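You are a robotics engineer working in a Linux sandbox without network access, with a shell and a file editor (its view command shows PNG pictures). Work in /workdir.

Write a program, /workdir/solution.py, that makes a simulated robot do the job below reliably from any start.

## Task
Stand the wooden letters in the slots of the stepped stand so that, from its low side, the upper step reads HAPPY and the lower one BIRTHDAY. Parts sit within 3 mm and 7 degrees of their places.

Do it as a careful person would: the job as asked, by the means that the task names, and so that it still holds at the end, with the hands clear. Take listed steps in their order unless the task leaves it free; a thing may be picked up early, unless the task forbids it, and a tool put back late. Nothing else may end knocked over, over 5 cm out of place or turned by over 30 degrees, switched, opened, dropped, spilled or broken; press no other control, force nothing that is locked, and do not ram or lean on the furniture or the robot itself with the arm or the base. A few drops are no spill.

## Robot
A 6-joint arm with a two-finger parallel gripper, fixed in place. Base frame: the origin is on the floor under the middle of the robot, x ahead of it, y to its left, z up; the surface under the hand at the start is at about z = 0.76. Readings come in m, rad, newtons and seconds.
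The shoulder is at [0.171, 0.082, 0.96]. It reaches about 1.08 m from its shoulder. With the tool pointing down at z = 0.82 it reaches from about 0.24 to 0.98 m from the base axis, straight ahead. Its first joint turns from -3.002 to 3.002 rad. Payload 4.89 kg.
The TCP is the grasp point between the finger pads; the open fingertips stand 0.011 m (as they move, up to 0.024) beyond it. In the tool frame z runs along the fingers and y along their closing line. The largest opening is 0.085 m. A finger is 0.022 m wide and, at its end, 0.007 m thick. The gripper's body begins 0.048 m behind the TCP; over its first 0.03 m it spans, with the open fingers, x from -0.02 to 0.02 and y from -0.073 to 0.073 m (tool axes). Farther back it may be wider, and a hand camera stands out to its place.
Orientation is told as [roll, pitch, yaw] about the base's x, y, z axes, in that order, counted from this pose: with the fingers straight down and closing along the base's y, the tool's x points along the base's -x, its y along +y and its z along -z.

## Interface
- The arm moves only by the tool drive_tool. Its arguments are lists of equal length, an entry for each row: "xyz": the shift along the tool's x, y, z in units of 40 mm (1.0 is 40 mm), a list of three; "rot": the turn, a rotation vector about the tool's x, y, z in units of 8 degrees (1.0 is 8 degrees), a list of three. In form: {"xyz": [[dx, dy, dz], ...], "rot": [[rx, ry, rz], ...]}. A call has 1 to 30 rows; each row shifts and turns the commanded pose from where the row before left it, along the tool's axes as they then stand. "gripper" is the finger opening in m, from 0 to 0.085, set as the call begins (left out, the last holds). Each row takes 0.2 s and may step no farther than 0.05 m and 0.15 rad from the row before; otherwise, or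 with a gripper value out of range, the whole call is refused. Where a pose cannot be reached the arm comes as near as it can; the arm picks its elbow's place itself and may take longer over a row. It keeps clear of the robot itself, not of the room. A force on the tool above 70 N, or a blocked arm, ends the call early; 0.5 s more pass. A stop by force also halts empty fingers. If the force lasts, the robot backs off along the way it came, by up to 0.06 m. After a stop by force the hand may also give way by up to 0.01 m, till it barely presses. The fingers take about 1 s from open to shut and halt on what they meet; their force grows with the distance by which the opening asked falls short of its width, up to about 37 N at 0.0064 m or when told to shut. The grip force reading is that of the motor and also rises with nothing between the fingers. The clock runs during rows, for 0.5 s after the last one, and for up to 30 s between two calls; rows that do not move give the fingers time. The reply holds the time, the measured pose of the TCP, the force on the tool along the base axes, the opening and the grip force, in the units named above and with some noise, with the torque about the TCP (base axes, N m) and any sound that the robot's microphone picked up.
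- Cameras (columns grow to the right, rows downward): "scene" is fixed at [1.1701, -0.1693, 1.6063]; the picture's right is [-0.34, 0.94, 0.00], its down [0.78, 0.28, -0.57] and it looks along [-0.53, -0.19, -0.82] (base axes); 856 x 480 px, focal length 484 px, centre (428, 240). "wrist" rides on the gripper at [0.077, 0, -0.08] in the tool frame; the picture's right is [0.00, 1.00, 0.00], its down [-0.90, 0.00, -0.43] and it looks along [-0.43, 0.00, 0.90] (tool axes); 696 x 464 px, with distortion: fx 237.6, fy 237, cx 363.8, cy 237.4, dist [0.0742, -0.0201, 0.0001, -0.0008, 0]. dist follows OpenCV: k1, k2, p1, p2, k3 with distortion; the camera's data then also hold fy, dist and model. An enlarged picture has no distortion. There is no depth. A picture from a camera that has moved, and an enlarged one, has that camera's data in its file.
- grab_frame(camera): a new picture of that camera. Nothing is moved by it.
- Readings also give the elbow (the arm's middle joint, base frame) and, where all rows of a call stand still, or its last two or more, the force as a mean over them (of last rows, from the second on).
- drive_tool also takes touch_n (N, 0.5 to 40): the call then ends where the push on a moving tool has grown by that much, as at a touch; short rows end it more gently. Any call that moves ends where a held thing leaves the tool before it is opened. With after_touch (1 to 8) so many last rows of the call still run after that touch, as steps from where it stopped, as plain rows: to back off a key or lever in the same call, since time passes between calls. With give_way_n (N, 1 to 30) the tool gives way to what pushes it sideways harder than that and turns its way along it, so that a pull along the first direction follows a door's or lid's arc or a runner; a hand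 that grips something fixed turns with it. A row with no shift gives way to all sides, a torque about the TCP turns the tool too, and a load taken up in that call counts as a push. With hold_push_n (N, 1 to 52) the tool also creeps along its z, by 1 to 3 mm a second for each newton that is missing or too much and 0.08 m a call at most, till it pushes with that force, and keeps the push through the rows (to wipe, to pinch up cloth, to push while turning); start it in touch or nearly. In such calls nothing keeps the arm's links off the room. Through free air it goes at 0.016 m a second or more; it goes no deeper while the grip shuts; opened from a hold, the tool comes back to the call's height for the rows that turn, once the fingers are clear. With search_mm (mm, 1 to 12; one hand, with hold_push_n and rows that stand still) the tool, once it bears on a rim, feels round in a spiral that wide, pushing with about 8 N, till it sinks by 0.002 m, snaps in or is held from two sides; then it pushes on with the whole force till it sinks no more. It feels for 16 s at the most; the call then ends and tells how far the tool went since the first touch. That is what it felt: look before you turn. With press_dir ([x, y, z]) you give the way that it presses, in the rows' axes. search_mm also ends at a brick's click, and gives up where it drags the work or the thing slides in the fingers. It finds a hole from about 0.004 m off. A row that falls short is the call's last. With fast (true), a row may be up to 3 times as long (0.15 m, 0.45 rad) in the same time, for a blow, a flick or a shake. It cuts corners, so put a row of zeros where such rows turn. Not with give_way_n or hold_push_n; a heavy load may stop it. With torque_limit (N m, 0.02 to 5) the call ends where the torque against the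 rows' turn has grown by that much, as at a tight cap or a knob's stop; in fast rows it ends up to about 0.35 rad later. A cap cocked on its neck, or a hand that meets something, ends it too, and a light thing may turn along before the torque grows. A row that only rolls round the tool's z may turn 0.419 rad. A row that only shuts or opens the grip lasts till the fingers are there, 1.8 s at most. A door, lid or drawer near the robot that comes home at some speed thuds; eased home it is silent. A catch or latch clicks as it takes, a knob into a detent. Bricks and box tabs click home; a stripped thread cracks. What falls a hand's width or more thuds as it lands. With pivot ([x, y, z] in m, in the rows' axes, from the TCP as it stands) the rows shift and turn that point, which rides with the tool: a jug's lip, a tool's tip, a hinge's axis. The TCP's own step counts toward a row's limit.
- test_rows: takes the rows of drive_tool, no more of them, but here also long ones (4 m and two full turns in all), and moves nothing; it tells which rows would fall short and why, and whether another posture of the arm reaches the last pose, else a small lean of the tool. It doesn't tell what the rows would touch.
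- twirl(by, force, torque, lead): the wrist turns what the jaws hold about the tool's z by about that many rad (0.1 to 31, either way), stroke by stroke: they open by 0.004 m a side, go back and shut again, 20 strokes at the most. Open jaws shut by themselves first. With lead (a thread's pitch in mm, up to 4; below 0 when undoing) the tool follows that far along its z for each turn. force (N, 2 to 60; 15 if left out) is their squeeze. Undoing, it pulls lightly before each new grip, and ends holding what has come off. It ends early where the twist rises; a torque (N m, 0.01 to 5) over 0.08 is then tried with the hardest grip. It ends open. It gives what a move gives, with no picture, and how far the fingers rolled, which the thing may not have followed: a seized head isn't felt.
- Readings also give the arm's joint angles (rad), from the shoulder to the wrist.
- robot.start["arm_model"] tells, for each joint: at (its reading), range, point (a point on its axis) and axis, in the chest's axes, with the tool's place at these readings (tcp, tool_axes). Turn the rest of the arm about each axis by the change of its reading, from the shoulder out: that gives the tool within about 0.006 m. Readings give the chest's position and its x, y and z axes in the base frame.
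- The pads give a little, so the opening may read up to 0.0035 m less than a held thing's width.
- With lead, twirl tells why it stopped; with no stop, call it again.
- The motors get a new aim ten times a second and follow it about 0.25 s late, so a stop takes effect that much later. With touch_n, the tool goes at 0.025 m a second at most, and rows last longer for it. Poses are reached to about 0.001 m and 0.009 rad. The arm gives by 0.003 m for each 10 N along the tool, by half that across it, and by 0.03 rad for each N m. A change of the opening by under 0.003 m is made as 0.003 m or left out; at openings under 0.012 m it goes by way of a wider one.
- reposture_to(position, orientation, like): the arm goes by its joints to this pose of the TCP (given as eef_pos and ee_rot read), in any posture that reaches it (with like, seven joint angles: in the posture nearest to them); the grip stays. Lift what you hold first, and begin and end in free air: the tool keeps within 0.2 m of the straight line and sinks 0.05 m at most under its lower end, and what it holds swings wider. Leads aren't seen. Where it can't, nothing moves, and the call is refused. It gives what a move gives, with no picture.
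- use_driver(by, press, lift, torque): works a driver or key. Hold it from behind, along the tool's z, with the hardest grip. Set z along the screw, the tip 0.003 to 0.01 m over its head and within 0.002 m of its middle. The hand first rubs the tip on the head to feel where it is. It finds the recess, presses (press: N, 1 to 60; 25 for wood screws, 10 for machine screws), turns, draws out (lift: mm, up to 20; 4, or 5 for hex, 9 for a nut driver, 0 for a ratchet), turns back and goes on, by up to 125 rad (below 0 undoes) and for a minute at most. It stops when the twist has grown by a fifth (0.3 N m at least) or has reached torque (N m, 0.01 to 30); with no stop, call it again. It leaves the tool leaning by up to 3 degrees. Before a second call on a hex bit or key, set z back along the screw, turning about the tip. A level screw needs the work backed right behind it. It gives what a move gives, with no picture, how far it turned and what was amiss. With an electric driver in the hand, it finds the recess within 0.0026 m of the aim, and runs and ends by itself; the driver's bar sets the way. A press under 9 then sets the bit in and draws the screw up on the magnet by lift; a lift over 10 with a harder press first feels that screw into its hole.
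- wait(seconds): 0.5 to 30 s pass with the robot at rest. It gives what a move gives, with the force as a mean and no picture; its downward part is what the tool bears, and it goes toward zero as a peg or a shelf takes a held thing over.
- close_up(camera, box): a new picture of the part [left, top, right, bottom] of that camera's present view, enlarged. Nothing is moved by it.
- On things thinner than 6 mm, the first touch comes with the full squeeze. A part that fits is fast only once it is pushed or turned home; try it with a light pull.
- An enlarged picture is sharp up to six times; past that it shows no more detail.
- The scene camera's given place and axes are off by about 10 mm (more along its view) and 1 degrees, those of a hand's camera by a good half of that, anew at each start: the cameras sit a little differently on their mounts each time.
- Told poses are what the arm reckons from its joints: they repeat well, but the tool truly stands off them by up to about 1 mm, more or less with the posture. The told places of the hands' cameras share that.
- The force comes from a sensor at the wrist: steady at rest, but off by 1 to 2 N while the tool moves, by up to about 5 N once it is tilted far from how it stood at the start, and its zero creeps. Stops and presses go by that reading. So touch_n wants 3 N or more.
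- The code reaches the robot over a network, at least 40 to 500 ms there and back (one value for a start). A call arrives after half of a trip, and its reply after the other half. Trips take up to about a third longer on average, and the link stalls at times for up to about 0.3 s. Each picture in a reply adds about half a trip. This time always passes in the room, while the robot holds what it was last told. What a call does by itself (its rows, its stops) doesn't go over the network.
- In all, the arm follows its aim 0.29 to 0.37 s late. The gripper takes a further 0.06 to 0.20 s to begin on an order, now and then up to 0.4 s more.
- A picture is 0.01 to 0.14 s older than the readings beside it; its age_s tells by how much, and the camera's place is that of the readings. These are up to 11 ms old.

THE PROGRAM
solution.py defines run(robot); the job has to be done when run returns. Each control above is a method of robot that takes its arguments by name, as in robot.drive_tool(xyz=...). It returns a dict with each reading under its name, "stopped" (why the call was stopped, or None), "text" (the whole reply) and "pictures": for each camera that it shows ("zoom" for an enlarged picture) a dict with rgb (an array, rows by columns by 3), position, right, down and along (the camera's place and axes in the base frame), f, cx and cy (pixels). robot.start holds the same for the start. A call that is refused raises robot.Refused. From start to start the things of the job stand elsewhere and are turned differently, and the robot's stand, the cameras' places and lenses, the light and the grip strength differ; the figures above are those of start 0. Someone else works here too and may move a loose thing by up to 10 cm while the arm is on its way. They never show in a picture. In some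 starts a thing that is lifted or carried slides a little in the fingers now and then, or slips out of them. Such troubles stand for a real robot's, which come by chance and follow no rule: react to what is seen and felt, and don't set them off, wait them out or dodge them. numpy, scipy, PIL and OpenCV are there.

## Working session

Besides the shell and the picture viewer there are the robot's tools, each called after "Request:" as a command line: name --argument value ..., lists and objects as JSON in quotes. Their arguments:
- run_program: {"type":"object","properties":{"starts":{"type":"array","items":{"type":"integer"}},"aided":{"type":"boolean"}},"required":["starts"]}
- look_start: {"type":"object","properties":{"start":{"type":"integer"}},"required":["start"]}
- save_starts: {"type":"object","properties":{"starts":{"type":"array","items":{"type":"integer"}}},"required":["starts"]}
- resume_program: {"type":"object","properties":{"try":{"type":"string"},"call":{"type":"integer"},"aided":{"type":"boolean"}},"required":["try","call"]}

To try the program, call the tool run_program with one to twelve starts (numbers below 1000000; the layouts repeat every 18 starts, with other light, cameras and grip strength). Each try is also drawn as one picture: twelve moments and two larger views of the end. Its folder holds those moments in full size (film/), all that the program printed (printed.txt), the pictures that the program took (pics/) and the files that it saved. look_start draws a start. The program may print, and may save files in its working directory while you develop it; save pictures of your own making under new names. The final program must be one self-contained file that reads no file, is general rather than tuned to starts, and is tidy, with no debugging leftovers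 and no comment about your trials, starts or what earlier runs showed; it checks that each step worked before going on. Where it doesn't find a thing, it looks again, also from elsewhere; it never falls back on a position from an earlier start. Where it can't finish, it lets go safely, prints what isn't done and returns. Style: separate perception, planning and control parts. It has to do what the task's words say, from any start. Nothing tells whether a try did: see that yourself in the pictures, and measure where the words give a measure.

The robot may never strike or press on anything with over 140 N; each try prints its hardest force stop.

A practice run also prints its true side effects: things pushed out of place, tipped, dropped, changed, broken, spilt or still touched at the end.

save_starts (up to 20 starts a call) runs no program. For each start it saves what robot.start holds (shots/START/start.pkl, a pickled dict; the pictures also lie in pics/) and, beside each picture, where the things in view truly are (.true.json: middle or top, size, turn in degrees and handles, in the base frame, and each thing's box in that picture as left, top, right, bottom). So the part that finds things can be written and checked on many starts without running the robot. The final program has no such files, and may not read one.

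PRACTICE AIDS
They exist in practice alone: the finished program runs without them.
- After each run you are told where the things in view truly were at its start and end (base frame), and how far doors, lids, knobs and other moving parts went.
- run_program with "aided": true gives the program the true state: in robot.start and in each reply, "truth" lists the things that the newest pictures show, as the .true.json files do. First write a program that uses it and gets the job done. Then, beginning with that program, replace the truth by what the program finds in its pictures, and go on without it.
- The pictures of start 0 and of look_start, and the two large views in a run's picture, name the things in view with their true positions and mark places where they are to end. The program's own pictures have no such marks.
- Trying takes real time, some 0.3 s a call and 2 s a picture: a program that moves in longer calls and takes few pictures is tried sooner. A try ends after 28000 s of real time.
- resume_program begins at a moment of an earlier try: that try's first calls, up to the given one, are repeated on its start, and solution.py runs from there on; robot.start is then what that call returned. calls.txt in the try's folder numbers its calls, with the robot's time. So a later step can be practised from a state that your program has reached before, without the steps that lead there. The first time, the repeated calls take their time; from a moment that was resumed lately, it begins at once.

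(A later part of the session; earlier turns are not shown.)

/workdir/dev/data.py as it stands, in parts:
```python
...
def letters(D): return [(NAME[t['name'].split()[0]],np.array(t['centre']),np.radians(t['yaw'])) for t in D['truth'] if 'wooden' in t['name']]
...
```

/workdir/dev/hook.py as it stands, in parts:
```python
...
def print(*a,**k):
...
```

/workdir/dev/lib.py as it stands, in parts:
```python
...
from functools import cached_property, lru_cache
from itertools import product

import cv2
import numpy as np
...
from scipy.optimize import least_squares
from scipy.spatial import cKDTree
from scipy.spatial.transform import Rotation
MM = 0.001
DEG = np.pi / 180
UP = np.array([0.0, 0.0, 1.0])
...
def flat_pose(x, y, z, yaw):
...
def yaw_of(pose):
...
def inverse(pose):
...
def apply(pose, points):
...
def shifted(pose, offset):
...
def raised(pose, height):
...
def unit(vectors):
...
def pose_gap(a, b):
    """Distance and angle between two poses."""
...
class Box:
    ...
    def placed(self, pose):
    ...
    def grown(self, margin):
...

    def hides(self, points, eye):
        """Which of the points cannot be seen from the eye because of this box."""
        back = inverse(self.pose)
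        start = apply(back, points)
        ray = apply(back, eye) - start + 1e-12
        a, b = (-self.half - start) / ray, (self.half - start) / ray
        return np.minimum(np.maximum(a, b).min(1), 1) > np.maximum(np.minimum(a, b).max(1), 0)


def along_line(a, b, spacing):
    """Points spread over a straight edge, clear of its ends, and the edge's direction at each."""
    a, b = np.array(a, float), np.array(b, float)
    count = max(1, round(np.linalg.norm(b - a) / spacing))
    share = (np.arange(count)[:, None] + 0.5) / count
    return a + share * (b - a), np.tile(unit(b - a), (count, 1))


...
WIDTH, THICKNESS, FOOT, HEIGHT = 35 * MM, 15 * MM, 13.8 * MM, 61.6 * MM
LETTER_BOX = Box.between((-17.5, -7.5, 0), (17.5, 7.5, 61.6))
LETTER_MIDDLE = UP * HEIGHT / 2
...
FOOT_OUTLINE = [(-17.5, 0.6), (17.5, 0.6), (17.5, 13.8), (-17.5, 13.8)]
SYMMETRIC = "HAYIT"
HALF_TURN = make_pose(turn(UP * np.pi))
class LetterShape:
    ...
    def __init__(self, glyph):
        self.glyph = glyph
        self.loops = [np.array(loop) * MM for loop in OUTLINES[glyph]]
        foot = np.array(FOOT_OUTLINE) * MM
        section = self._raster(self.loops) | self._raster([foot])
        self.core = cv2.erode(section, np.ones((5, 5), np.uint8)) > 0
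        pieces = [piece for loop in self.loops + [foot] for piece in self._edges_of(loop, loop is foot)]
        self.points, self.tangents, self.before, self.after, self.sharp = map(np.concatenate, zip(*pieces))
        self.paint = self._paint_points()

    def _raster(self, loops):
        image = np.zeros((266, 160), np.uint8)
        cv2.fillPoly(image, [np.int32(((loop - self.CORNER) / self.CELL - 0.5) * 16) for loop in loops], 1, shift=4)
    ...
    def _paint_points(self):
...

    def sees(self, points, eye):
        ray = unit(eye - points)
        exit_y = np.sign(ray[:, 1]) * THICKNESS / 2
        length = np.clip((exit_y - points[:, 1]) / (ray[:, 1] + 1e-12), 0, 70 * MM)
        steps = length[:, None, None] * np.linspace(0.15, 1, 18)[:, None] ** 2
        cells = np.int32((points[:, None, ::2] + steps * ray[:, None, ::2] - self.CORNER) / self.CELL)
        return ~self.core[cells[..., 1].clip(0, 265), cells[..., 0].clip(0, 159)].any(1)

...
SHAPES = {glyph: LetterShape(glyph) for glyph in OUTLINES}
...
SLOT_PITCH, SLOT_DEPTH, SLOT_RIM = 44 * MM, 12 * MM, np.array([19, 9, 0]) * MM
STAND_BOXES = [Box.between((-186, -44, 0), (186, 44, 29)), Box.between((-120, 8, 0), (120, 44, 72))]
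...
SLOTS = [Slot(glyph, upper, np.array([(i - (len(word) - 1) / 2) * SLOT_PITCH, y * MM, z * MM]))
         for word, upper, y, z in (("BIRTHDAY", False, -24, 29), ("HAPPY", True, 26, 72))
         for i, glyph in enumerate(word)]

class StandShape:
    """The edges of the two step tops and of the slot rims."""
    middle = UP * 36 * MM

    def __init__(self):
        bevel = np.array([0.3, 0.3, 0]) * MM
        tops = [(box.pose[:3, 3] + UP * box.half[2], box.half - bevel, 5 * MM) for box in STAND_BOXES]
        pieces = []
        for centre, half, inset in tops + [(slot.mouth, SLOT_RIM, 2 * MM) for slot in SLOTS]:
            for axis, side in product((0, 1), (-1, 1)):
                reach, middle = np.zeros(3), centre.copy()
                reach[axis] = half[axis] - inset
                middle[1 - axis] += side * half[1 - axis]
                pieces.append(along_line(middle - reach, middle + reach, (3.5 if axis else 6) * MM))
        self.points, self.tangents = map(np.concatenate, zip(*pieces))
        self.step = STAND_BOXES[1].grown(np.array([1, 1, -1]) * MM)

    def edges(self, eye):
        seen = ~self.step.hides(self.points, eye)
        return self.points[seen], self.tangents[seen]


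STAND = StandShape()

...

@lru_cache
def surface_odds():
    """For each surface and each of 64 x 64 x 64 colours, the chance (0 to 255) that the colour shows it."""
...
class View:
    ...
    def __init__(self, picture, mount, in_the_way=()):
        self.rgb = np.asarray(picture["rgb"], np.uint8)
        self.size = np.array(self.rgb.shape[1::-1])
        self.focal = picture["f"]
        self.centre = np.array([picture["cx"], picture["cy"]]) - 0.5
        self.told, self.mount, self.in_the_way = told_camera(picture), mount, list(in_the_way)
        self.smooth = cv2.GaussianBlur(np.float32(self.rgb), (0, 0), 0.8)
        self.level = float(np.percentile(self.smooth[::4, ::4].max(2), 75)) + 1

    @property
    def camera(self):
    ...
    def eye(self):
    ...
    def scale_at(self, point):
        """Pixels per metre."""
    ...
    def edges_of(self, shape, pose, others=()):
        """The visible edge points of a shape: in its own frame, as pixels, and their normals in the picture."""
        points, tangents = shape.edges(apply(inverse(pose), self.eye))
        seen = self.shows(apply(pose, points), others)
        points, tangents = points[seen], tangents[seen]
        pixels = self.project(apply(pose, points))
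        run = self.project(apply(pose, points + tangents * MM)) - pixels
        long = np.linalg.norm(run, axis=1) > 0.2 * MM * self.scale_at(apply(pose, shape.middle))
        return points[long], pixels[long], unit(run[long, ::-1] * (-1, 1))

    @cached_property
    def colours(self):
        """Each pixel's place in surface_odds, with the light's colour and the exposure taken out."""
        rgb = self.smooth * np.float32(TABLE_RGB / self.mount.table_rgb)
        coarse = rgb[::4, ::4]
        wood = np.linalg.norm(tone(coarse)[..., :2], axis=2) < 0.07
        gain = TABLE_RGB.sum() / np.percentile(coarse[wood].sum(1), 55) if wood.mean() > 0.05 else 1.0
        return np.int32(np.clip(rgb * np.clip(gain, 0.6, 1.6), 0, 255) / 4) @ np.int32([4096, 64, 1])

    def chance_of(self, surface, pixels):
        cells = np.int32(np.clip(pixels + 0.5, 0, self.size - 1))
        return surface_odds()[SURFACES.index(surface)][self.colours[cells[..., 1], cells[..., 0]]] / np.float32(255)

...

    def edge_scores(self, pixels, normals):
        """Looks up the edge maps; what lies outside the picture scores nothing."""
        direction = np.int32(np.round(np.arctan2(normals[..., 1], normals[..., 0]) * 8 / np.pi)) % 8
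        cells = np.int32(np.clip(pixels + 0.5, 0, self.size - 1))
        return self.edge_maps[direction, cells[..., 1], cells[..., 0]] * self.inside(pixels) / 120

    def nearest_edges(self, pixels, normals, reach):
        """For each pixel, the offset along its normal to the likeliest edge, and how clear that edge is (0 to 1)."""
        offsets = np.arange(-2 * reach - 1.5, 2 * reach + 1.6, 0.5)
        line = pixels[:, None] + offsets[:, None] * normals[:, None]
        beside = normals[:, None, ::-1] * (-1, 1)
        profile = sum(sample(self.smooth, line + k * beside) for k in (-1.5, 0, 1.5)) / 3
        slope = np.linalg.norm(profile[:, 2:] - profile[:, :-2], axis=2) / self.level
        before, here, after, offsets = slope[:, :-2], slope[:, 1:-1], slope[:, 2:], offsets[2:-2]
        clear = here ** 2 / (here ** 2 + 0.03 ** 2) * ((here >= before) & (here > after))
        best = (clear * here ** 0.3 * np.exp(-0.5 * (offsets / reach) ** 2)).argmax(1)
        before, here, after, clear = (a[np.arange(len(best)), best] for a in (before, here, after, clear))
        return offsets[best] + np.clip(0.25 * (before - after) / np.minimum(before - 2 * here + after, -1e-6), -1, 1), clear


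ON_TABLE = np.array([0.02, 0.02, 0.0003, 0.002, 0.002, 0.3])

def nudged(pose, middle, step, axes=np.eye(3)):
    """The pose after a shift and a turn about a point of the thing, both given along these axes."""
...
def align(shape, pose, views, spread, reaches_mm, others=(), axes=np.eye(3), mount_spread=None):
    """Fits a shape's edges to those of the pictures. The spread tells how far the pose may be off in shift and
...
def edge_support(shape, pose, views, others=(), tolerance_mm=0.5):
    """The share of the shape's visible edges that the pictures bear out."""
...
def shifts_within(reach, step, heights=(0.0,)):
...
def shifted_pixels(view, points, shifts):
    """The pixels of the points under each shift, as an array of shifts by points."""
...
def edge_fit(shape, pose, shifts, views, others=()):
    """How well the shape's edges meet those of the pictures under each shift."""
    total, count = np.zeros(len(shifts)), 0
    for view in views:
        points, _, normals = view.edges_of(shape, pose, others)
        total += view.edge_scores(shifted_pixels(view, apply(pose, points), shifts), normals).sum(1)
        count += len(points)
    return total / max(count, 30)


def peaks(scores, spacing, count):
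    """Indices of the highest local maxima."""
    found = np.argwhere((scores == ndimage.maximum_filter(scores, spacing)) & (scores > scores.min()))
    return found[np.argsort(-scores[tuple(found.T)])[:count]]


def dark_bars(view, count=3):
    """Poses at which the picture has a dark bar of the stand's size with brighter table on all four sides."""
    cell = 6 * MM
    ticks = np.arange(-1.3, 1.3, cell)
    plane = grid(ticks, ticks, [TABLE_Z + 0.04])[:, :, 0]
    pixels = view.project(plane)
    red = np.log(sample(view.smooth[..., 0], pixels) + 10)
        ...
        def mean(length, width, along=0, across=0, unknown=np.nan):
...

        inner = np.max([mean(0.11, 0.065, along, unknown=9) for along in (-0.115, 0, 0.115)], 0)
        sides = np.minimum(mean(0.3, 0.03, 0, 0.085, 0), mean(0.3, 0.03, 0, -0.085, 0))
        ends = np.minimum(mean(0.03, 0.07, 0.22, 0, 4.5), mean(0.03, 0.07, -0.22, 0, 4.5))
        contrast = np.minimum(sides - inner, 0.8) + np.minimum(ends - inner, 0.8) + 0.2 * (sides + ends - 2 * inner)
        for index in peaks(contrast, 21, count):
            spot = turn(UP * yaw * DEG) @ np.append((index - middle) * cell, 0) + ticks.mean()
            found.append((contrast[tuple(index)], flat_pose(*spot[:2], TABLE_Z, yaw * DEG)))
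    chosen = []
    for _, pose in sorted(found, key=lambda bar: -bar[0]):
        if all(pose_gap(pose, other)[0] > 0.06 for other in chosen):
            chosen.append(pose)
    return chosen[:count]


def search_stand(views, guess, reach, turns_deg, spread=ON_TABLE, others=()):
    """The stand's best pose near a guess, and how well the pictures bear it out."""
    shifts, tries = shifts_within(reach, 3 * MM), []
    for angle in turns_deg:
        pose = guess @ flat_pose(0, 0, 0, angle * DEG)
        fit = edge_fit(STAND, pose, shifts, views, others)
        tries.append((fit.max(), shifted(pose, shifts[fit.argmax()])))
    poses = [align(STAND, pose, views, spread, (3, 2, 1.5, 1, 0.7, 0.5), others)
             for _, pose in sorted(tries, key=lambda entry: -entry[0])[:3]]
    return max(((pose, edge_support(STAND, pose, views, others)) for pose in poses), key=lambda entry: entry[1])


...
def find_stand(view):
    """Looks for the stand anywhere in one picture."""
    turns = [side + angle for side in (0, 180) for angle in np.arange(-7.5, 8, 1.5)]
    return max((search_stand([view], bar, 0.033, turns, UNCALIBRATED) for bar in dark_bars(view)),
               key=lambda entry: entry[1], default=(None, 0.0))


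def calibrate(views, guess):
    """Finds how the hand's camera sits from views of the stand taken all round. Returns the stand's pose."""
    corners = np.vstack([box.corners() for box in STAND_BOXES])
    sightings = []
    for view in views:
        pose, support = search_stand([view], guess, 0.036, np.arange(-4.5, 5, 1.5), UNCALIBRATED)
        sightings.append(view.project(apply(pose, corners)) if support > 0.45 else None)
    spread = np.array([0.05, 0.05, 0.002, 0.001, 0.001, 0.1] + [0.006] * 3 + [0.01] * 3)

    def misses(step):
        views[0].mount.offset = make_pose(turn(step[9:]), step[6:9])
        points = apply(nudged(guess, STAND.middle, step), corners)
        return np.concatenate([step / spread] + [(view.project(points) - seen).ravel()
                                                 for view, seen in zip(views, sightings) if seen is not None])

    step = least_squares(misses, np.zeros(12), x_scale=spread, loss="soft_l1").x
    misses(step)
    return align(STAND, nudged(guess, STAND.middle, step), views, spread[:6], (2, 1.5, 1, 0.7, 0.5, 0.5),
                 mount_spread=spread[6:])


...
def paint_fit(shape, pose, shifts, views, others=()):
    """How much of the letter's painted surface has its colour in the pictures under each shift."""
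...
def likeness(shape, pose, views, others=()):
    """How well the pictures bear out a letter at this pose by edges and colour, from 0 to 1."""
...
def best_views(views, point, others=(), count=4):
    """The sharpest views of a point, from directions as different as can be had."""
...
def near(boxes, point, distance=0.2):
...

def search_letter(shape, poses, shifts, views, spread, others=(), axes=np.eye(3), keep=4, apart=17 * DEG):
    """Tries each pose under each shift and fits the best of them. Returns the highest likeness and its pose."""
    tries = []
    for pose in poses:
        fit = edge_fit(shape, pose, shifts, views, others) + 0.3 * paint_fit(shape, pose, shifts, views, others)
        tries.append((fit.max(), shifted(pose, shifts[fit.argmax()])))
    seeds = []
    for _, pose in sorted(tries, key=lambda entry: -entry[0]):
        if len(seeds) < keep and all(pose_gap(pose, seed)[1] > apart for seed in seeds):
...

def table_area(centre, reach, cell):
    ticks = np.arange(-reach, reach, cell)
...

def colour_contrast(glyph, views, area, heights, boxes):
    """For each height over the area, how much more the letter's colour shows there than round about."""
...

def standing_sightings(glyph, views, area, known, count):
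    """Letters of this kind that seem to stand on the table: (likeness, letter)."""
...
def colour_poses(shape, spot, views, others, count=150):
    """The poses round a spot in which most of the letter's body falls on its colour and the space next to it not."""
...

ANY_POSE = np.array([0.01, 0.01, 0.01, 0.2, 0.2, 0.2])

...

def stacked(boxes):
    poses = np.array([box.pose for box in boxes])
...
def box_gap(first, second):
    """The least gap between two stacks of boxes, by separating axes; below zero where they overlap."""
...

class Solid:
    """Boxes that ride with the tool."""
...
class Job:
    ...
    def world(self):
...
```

View /workdir/view/m.png

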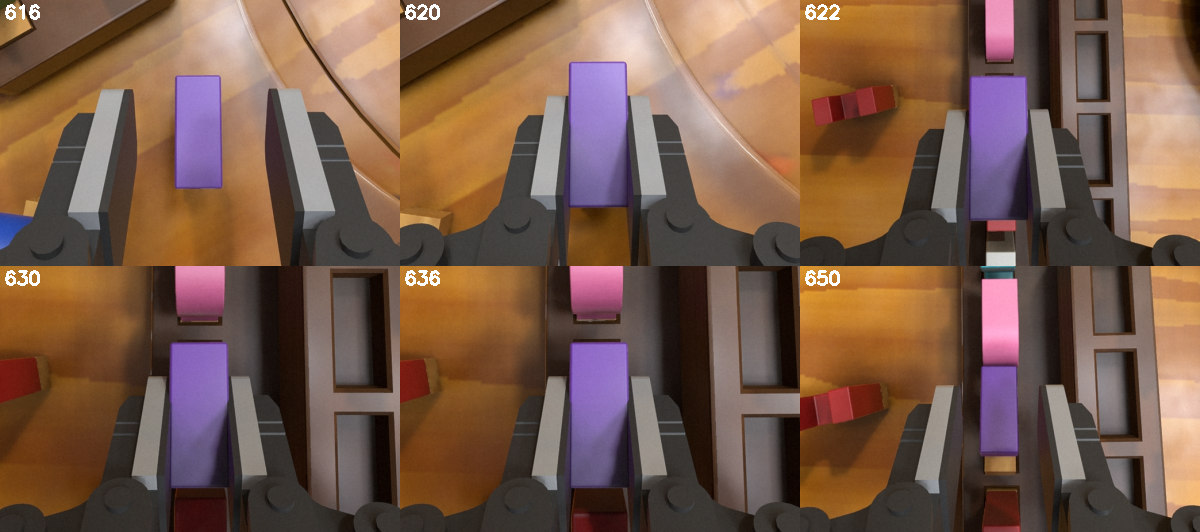

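```bash
cd /workdir && cp -r src dev/src_v1 && python3 - <<'E'
import re
def sub(f,a,b,n=1):
    s=open(f).read(); assert s.count(a)>=1,(f,a); open(f,'w').write(s.replace(a,b) if n==0 else s.replace(a,b,n))
H='src/10_head.py'; P='src/55_plan.py'; V='src/20_view.py'; S='src/25_stand.py'
# box gap moves to the shapes part
s=open(P).read(); i=s.index('def stacked(boxes):'); j=s.index('class Solid:'); blk=s[i:j]; open(P,'w').write(s[:i]+s[j:])
sub(H,'def along_line(',blk+'def along_line(')
sub(H,'''    def hides(self, points, eye):''','''    def holds(self, points):
        return (abs(apply(inverse(self.pose), points)) < self.half).all(-1)

    def hides(self, points, eye):''')
sub(H,'''        self.paint = self._paint_points()
''','''        self.paint = self._paint_points()
        self.rests = self._rests()
        self.ways_round = [np.eye(4), HALF_TURN]
''')
sub(H,'''        self.ways_round = [np.eye(4), HALF_TURN]
''','')
sub(H,'''    def sees(self, points, eye):''','''    def _rests(self):
        """The sides that the letter can lie or stand on: outward normal, and distance from the origin."""
        corners = np.vstack([self.loops[0], [(-WIDTH / 2, 0), (WIDTH / 2, 0)], np.array(FOOT_OUTLINE) * MM])
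        hull = corners[ConvexHull(corners).vertices]
        sides = [(unit(np.array([b[1] - a[1], 0, a[0] - b[0]])), a) for a, b in zip(hull, np.roll(hull, -1, 0))
                 if np.linalg.norm(b - a) > 14 * MM]
        return [(normal, normal[::2] @ a) for normal, a in sides] + [
            (np.array([0, side, 0]), THICKNESS / 2) for side in (-1.0, 1.0)]

    def sees(self, points, eye):''')
sub(H,'from scipy.spatial import cKDTree','from scipy.spatial import ConvexHull, cKDTree')
sub(H,'''class StandShape:
    """The edges of the two step tops and of the slot rims."""
    middle = UP * 36 * MM

    def __init__(self):''','''class StandShape:
    """The edges of the two step tops and of the slot rims that run along the given axes."""
    middle = UP * 36 * MM

    def __init__(self, axes):''')
sub(H,'product((0, 1), (-1, 1)):\n                reach','product(axes, (-1, 1)):\n                reach')
sub(H,'STAND = StandShape()','STAND, STAND_CROSSWISE = StandShape((0, 1)), StandShape((1,))')

sub(V,'''        self.level = float(np.percentile(self.smooth[::4, ::4].max(2), 75)) + 1
''','''        self.level = float(np.percentile(self.smooth[::4, ::4].max(2), 75)) + 1
        self.edge_maps = {}
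''')
sub(V,'''    @cached_property
    def edge_maps(self):
        """For each of eight directions, how much more of an edge lies at a pixel than round about it."""
        dx, dy = (cv2.Sobel(self.smooth, cv2.CV_32F, *order, scale=1 / 8) / self.level for order in ((1, 0), (0, 1)))
''','''    def _map_edges(self, shrink):
        """For each of eight directions, how much more of an edge lies at a pixel than round about it."""
        small = cv2.resize(self.smooth, tuple(-(-self.size // shrink)), interpolation=cv2.INTER_AREA)
        dx, dy = (cv2.Sobel(small, cv2.CV_32F, *order, scale=1 / 8) / self.level for order in ((1, 0), (0, 1)))
''')
sub(V,'''    def edge_scores(self, pixels, normals):
        """Looks up the edge maps; what lies outside the picture scores nothing."""
''','''    def edge_scores(self, pixels, normals, shrink=1):
        """Looks up the edge maps of the picture made so many times smaller; what lies outside scores nothing."""
        if shrink not in self.edge_maps:
            self.edge_maps[shrink] = self._map_edges(shrink)
''')
sub(V,'''        cells = np.int32(np.clip(pixels + 0.5, 0, self.size - 1))
        return self.edge_maps[direction,''','''        cells = np.int32(np.clip(pixels + 0.5, 0, self.size - 1)) // shrink
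        return self.edge_maps[shrink][direction,''')
sub(V,'''        return offsets[best] + np.clip(0.25 * (before - after) / np.minimum(before - 2 * here + after, -1e-6), -1, 1), clear
''','''        fraction = 0.25 * (before - after) / np.minimum(before - 2 * here + after, -1e-6)
        return offsets[best] + np.clip(fraction, -1, 1), clear
''')
sub(V,'''    total, count = np.zeros(len(shifts)), 0
    for view in views:
        points, _, normals = view.edges_of(shape, pose, others)
        total += view.edge_scores(shifted_pixels(view, apply(pose, points), shifts), normals).sum(1)
        count += len(points)
    return total / max(count, 30)
''','''    total, count = np.zeros(len(shifts)), 0
    step = np.linalg.norm(np.diff(shifts, axis=0), axis=1).min()
    for view in views:
        points, _, normals = view.edges_of(shape, pose, others)
        if len(points):
            points = apply(pose, points)
            shrink = 2 ** int(np.clip(np.log2(step * view.scale_at(points.mean(0)) / 1.8), 0, 3))
            total += view.edge_scores(shifted_pixels(view, points, shifts), normals, shrink).sum(1)
            count += len(points)
    return total / max(count, 30)


def best_distinct(tries, count, distance, angle):
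    """The poses of the best (score, pose) tries, leaving out those close to a better one."""
    chosen = []
    for _, pose in sorted(tries, key=score_of, reverse=True):
        if len(chosen) < count and all(np.greater(pose_gap(pose, other), (distance, angle)).any() for other in chosen):
            chosen.append(pose)
    return chosen
''')
sub(V,'ON_TABLE = np.array(','score_of = itemgetter(0)\nON_TABLE = np.array(')
sub(H,'from itertools import product\n','from itertools import product\nfrom operator import itemgetter\n')
sub(S,'''    chosen = []
    for _, pose in sorted(found, key=lambda bar: -bar[0]):
        if all(pose_gap(pose, other)[0] > 0.06 for other in chosen):
            chosen.append(pose)
    return chosen[:count]
''','''    return best_distinct(found, count, 0.06, np.inf)


def stand_support(pose, views, others=()):
    """How well the pictures bear out the stand. Only its crosswise edges tell a shift along its length."""
    crosswise = edge_support(STAND_CROSSWISE, pose, views, others)
    return min(edge_support(STAND, pose, views, others), crosswise + 0.1)
''')
sub(S,'''        tries.append((fit.max(), shifted(pose, shifts[fit.argmax()])))
    poses = [align(STAND, pose, views, spread, (3, 2, 1.5, 1, 0.7, 0.5), others)
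             for _, pose in sorted(tries, key=lambda entry: -entry[0])[:3]]
    return max(((pose, edge_support(STAND, pose, views, others)) for pose in poses), key=lambda entry: entry[1])
''','''        tries += [(fit[i], shifted(pose, shifts[i])) for i in np.argsort(-fit)[:6]]
    poses = [align(STAND, pose, views, spread, (3, 2, 1.5, 1, 0.7, 0.5), others)
             for pose in best_distinct(tries, 4, 5 * MM, 2 * DEG)]
    return max(((stand_support(pose, views, others), pose) for pose in poses), key=score_of)
''')
sub(S,'''    """The stand's best pose near a guess, and how well the pictures bear it out."""''','''    """How well the pictures bear out the stand near a guess, and its pose there."""''')
sub(S,'''               key=lambda entry: entry[1], default=(None, 0.0))''','''               key=score_of, default=(0.0, None))''')
sub(S,'pose, support = search_stand([view], guess','support, pose = search_stand([view], guess')
E
cat > src/15_world.py <<'E'


@dataclass(eq=False)
class Letter:
    glyph: str
    pose: np.ndarray = None
    slot: Slot = None
    seen_closely: bool = True
    setbacks: int = 0
    parkings: int = 0

    @property
    def shape(self):
        return SHAPES[self.glyph]

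    @property
    def box(self):
        return LETTER_BOX.placed(self.pose)

    @property
    def middle(self):
        return apply(self.pose, LETTER_MIDDLE)

    @property
    def upright(self):
        return self.pose[2, 2] > np.cos(6 * DEG)


@dataclass
class World:
    """What is known of the table: the stand's pose, the letters, other things as points, and the table's outline."""
    stand: np.ndarray
    letters: list = field(default_factory=list)
    lost: list = field(default_factory=lambda: [Letter(slot.glyph) for slot in SLOTS])
    clutter: cKDTree = None
    outline: np.ndarray = None

    @property
    def table_z(self):
        return self.stand[2, 3]

    def stand_boxes(self):
        return [box.placed(self.stand) for box in STAND_BOXES]

    def letter_boxes(self, without=None):
        return [letter.box for letter in self.letters if letter is not without]

    def boxes(self, without=None):
        return self.stand_boxes() + self.letter_boxes(without)

    def loose(self):
        return [letter for letter in self.letters if letter.slot is None]

    def missing(self):
        return [letter.glyph for letter in self.lost]

    def lose(self, letter):
        self.letters.remove(letter)
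        self.lost.append(letter)

    def add(self, sighting):
        """Takes a sighting for one of the lost letters of its kind."""
        letter = self.lost.pop(self.missing().index(sighting.glyph))
        letter.pose, letter.seen_closely = sighting.pose, sighting.seen_closely
        self.letters.append(letter)
        self.note_seat(letter)

    def open_slots(self):
        return [slot for slot in SLOTS if all(letter.slot is not slot for letter in self.letters)]

    def note_seat(self, letter):
        """Notes the slot that a letter sits in, if it is one of its own and it reads the right way round."""
        letter.slot = None
        for slot, seat in self.seats(letter.glyph, self.open_slots()):
            apart = np.linalg.norm(apply(seat, LETTER_MIDDLE) - letter.middle)
            if apart < 3.5 * MM and pose_gap(seat, letter.pose)[1] < 6 * DEG:
                letter.slot, letter.pose = slot, seat

    def seats(self, glyph, slots):
        """Each of these slots that is meant for the glyph, with each pose in which it reads right there."""
        ways = [np.eye(4), HALF_TURN] if glyph in SYMMETRIC else [np.eye(4)]
        return [(slot, slot.seat(self.stand) @ way) for slot in slots if slot.glyph == glyph for way in ways]

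    def move_stand(self, pose):
        pose = flat_pose(*pose[:2, 3], self.table_z, yaw_of(pose))
        for letter in self.letters:
            if letter.slot is not None:
                letter.pose = pose @ inverse(self.stand) @ letter.pose
        self.stand = pose
E
python3 - <<'E'
f='/workdir/src/35_letters.py'; s=open(f).read()
i=s.index('def search_letter('); j=s.index('def table_area(')
s=s[:i]+'''def search_letter(shape, poses, shifts, views, spread, others=(), axes=np.eye(3), keep=4):
    """Tries each pose under each shift and fits the best of them. Returns the highest likeness and its pose."""
    tries = []
    for pose in poses:
        fit = edge_fit(shape, pose, shifts, views, others) + 0.3 * paint_fit(shape, pose, shifts, views, others)
        tries.append((fit.max(), shifted(pose, shifts[fit.argmax()])))
    fitted = [align(shape, seed, views, spread, (2.5, 2, 1.5, 1, 0.7, 0.5), others, axes)
              for seed in best_distinct(tries, keep, np.inf, 17 * DEG)]
    return max(((likeness(shape, pose, views, others), pose) for pose in fitted), key=score_of)


def both_ways(glyph, pose):
    """The pose, and its mirror image if the letter looks different from behind."""
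    return [pose] if glyph in SYMMETRIC else [pose, pose @ HALF_TURN]


'''+s[j:]
i=s.index('def standing_sightings('); j=s.index('@lru_cache\ndef attitudes')
s=s[:i]+'''def sighting(glyph, pose, views):
    scales = [view.scale_at(apply(pose, LETTER_MIDDLE)) for view in views]
    return Letter(glyph, pose, seen_closely=sum(scale > SHARP for scale in scales) > 1)


def standing_sightings(glyph, views, area, world):
    """Letters of this kind that seem to stand on the table: (likeness, letter)."""
    contrast = colour_contrast(glyph, views, area, (0.022, 0.038, 0.054), world.boxes()).mean(0)
    for x, y in peaks(contrast * in_the_open(area, world), 9, 1 + 2 * world.missing().count(glyph)):
        others = near(world.boxes(), area[x, y])
        chosen = best_views(views, area[x, y] + LETTER_MIDDLE, others)
        if chosen and contrast[x, y] > 0.08:
            poses = [flat_pose(*area[x, y], yaw * DEG) for yaw in range(0, 180 if glyph in SYMMETRIC else 360, 10)]
            score, pose = search_letter(SHAPES[glyph], poses, shifts_within(0.018, 2 * MM), chosen, ON_TABLE, others)
            yield score, sighting(glyph, pose, chosen)


def seated_sightings(glyph, views, _area, world):
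    """Letters of this kind that seem to stand in any of the open slots, either way round: (likeness, letter)."""
    shape, rises = SHAPES[glyph], np.outer(np.arange(0, 13, 1.5) * MM, UP)
    for seat in [slot.seat(world.stand) for slot in world.open_slots()]:
        others = near(world.boxes(), seat[:3, 3])
        chosen = best_views(views, apply(seat, LETTER_MIDDLE + UP * SLOT_DEPTH), others)
        if len(chosen) > 1 and paint_fit(shape, seat, rises, chosen, others).max() > 0.2:
            score, pose = search_letter(shape, both_ways(glyph, seat), rises, chosen, ANY_POSE * 0.1, others)
            yield score, sighting(glyph, pose, chosen)


'''+s[j:]
s=s.replace('''def colour_contrast(''','''def in_the_open(area, world):
    """Which points of the area lie on the table and clear of the other things on it, as far as that is known."""
    if world.clutter is None:
        return np.ones(area.shape[:2], bool)
    faces = ConvexHull(world.outline).equations
    return ((area[..., :2] @ faces[:, :2].T + faces[:, 2]).max(2) < 0.02) & (world.clutter.query(area)[0] > 7 * MM)


def colour_contrast(''')
i=s.index('ANY_POSE = np.array')
s=s[:i]+'''def put_to_rest(shape, pose, table_z):
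    """The poses close to this one in which the letter lies or stands squarely on the table."""
    for normal, depth in shape.rests:
        facing = pose[:3, :3] @ normal
        level = nudged(pose, LETTER_MIDDLE, np.r_[0, 0, 0, np.cross(facing, -UP)])
        height = apply(level, normal * depth)[2] - table_z
        if facing[2] < -np.cos(12 * DEG) and abs(height) < 6 * MM:
            yield raised(level, -height)


def come_to_rest(shape, pose, views, world, others):
    """The likeness and pose of a letter about here, given that it rests on the table or leans on something."""
    fits = [(0.0, pose)]
    for rest in put_to_rest(shape, pose, world.table_z):
        rest = align(shape, rest, views, ON_TABLE, (1.5, 1, 0.7, 0.5), others)
        fits.append((likeness(shape, rest, views, others), rest))
    body = apply(pose, shape.paint)
    sunk = np.mean([box.holds(body) for box in world.stand_boxes()], 1).max()
    if (others and box_gap(stacked([LETTER_BOX.placed(pose)]), stacked(others)) < 3 * MM and sunk < 0.3
            and apply(pose, shape.points)[:, 2].min() > world.table_z - 3 * MM):
        fits.append((likeness(shape, pose, views, others) - 0.04, pose))
    return max(fits, key=score_of)


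def fallen_sightings(glyph, views, area, world):
    """Letters of this kind that seem to lie or lean anywhere over the area: (likeness, letter)."""
    shape, heights = SHAPES[glyph], np.arange(0.002, 0.135, 0.006)
    contrast = colour_contrast(glyph, views, area, heights, world.boxes())
    contrast = ndimage.gaussian_filter1d(contrast, 1.0, 0, mode="nearest")
    by_stand = world.stand_boxes()[0].grown(0.03).holds(area)
    contrast *= in_the_open(area, world) & (by_stand | (heights < 0.05)[:, None, None])
    for level, x, y in peaks(contrast, (11, 11, 11), 2 + world.missing().count(glyph)):
        spot = area[x, y] + UP * max(heights[level], 8 * MM)
        others = near(world.boxes(), spot, 0.12)
        chosen = best_views(views, spot, others)
        if len(chosen) > 1 and contrast[level, x, y] > 0.06:
            shifts = shifts_within(4 * MM, 2 * MM, np.arange(-4, 5, 2) * MM)
            _, pose = search_letter(shape, colour_poses(shape, spot, chosen, others), shifts, chosen, ANY_POSE,
                                    others, keep=10)
            score, pose = come_to_rest(shape, pose, chosen, world, others)
            yield score, sighting(glyph, pose, chosen)


def find_missing(world, views, area, searches):
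    """Adds the likeliest sightings of missing letters to the world, as far as there is room for them."""
    sightings = []
    for search, glyph in product(searches, sorted(set(world.missing()))):
        if sum(score > CERTAIN and seen.glyph == glyph for score, seen in sightings) < world.missing().count(glyph):
            sightings += [entry for entry in search(glyph, views, area, world) if entry[0] > LIKELY]
    for _, seen in sorted(sightings, key=score_of, reverse=True):
        if seen.glyph in world.missing() and all(
                np.linalg.norm(seen.middle - other.middle) > 13 * MM for other in world.letters):
            world.add(seen)


def refine_letter(letter, views, others, reach=6 * MM, spread=ON_TABLE):
    """The likeness and pose of a letter close to where it was last seen."""
    poses = [nudged(letter.pose, LETTER_MIDDLE, np.r_[0, 0, 0, UP * angle * DEG]) for angle in range(-12, 13, 4)]
    shifts = shifts_within(reach, max(MM, reach / 6))
    return search_letter(letter.shape, poses, shifts, views, spread, near(others, letter.middle))


def refine_along(letter, direction, distances_mm, view, others):
    """The likeness and pose of a letter that is guided by the pads or a slot and may have slid one way."""
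    sideways = unit(np.cross(direction, np.eye(3)[abs(direction).argmin()]))
    axes = np.column_stack([sideways, np.cross(direction, sideways), direction])
    others, spread = near(others, letter.middle), np.array([0.3 * MM, 0.3 * MM, 2 * MM, 0.002, 0.002, 0.002])
    fits = [search_letter(letter.shape, [letter.pose], np.outer(distances, direction) * MM, [view], spread, others, axes)
            for distances in ((-0.5, 0, 0.5), np.arange(*distances_mm, 0.5))]
    return fits[int(fits[1][0] > fits[0][0] + 0.03)]
'''
s='''

# Likenesses from which a letter is taken to be there, and the pixels per metre of a close view.
LIKELY, CERTAIN, SHARP = 0.5, 0.68, 1200
ANY_POSE = np.array([0.01, 0.01, 0.01, 0.2, 0.2, 0.2])
'''+s
open(f,'w').write(s)
E
dev/build.sh; cd dev; python3 -c "
from lib import *
for g,s in SHAPES.items(): print(g,[(np.round(n,2).tolist(),round(d*1000,1)) for n,d in s.rests[:-2]])"
```

```text
H [([-1.0, 0.0, 0.0], np.float64(17.5)), ([0.0, 0.0, -1.0], np.float64(0.0)), ([1.0, 0.0, 0.0], np.float64(17.5)), ([0.0, 0.0, 1.0], np.float64(61.6))]
A [([0.97, 0.0, 0.24], np.float64(20.3)), ([-0.97, 0.0, 0.24], np.float64(20.3)), ([0.0, 0.0, -1.0], np.float64(0.0))]
P [([1.0, 0.0, 0.0], np.float64(17.5)), ([0.0, 0.0, 1.0], np.float64(61.6)), ([-1.0, 0.0, 0.0], np.float64(17.5)), ([0.0, 0.0, -1.0], np.float64(0.0))]
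Y [([0.0, 0.0, -1.0], np.float64(0.0)), ([1.0, 0.0, 0.0], np.float64(17.6)), ([0.0, 0.0, 1.0], np.float64(61.6)), ([-1.0, 0.0, 0.0], np.float64(17.6))]
B [([1.0, 0.0, 0.0], np.float64(17.5)), ([1.0, 0.0, 0.1], np.float64(20.1)), ([0.0, 0.0, 1.0], np.float64(61.6)), ([-1.0, 0.0, 0.0], np.float64(17.5)), ([0.0, 0.0, -1.0], np.float64(0.0))]
I [([0.0, 0.0, -1.0], np.float64(0.0)), ([0.99, 0.0, 0.11], np.float64(18.9)), ([0.0, 0.0, 1.0], np.float64(61.6)), ([-0.99, 0.0, 0.11], np.float64(18.9))]
R [([-1.0, 0.0, 0.0], np.float64(17.5)), ([0.0, 0.0, -1.0], np.float64(0.0)), ([1.0, 0.0, 0.0], np.float64(17.5)), ([0.0, 0.0, 1.0], np.float64(61.6))]
T [([-1.0, 0.0, 0.0], np.float64(17.5)), ([0.0, 0.0, -1.0], np.float64(0.0)), ([1.0, 0.0, 0.0], np.float64(17.5)), ([0.0, 0.0, 1.0], np.float64(61.6))]
D [([0.0, 0.0, 1.0], np.float64(61.6)), ([-1.0, 0.0, 0.0], np.float64(17.5)), ([0.0, 0.0, -1.0], np.float64(0.0)), ([1.0, 0.0, 0.0], np.float64(17.5))]
```

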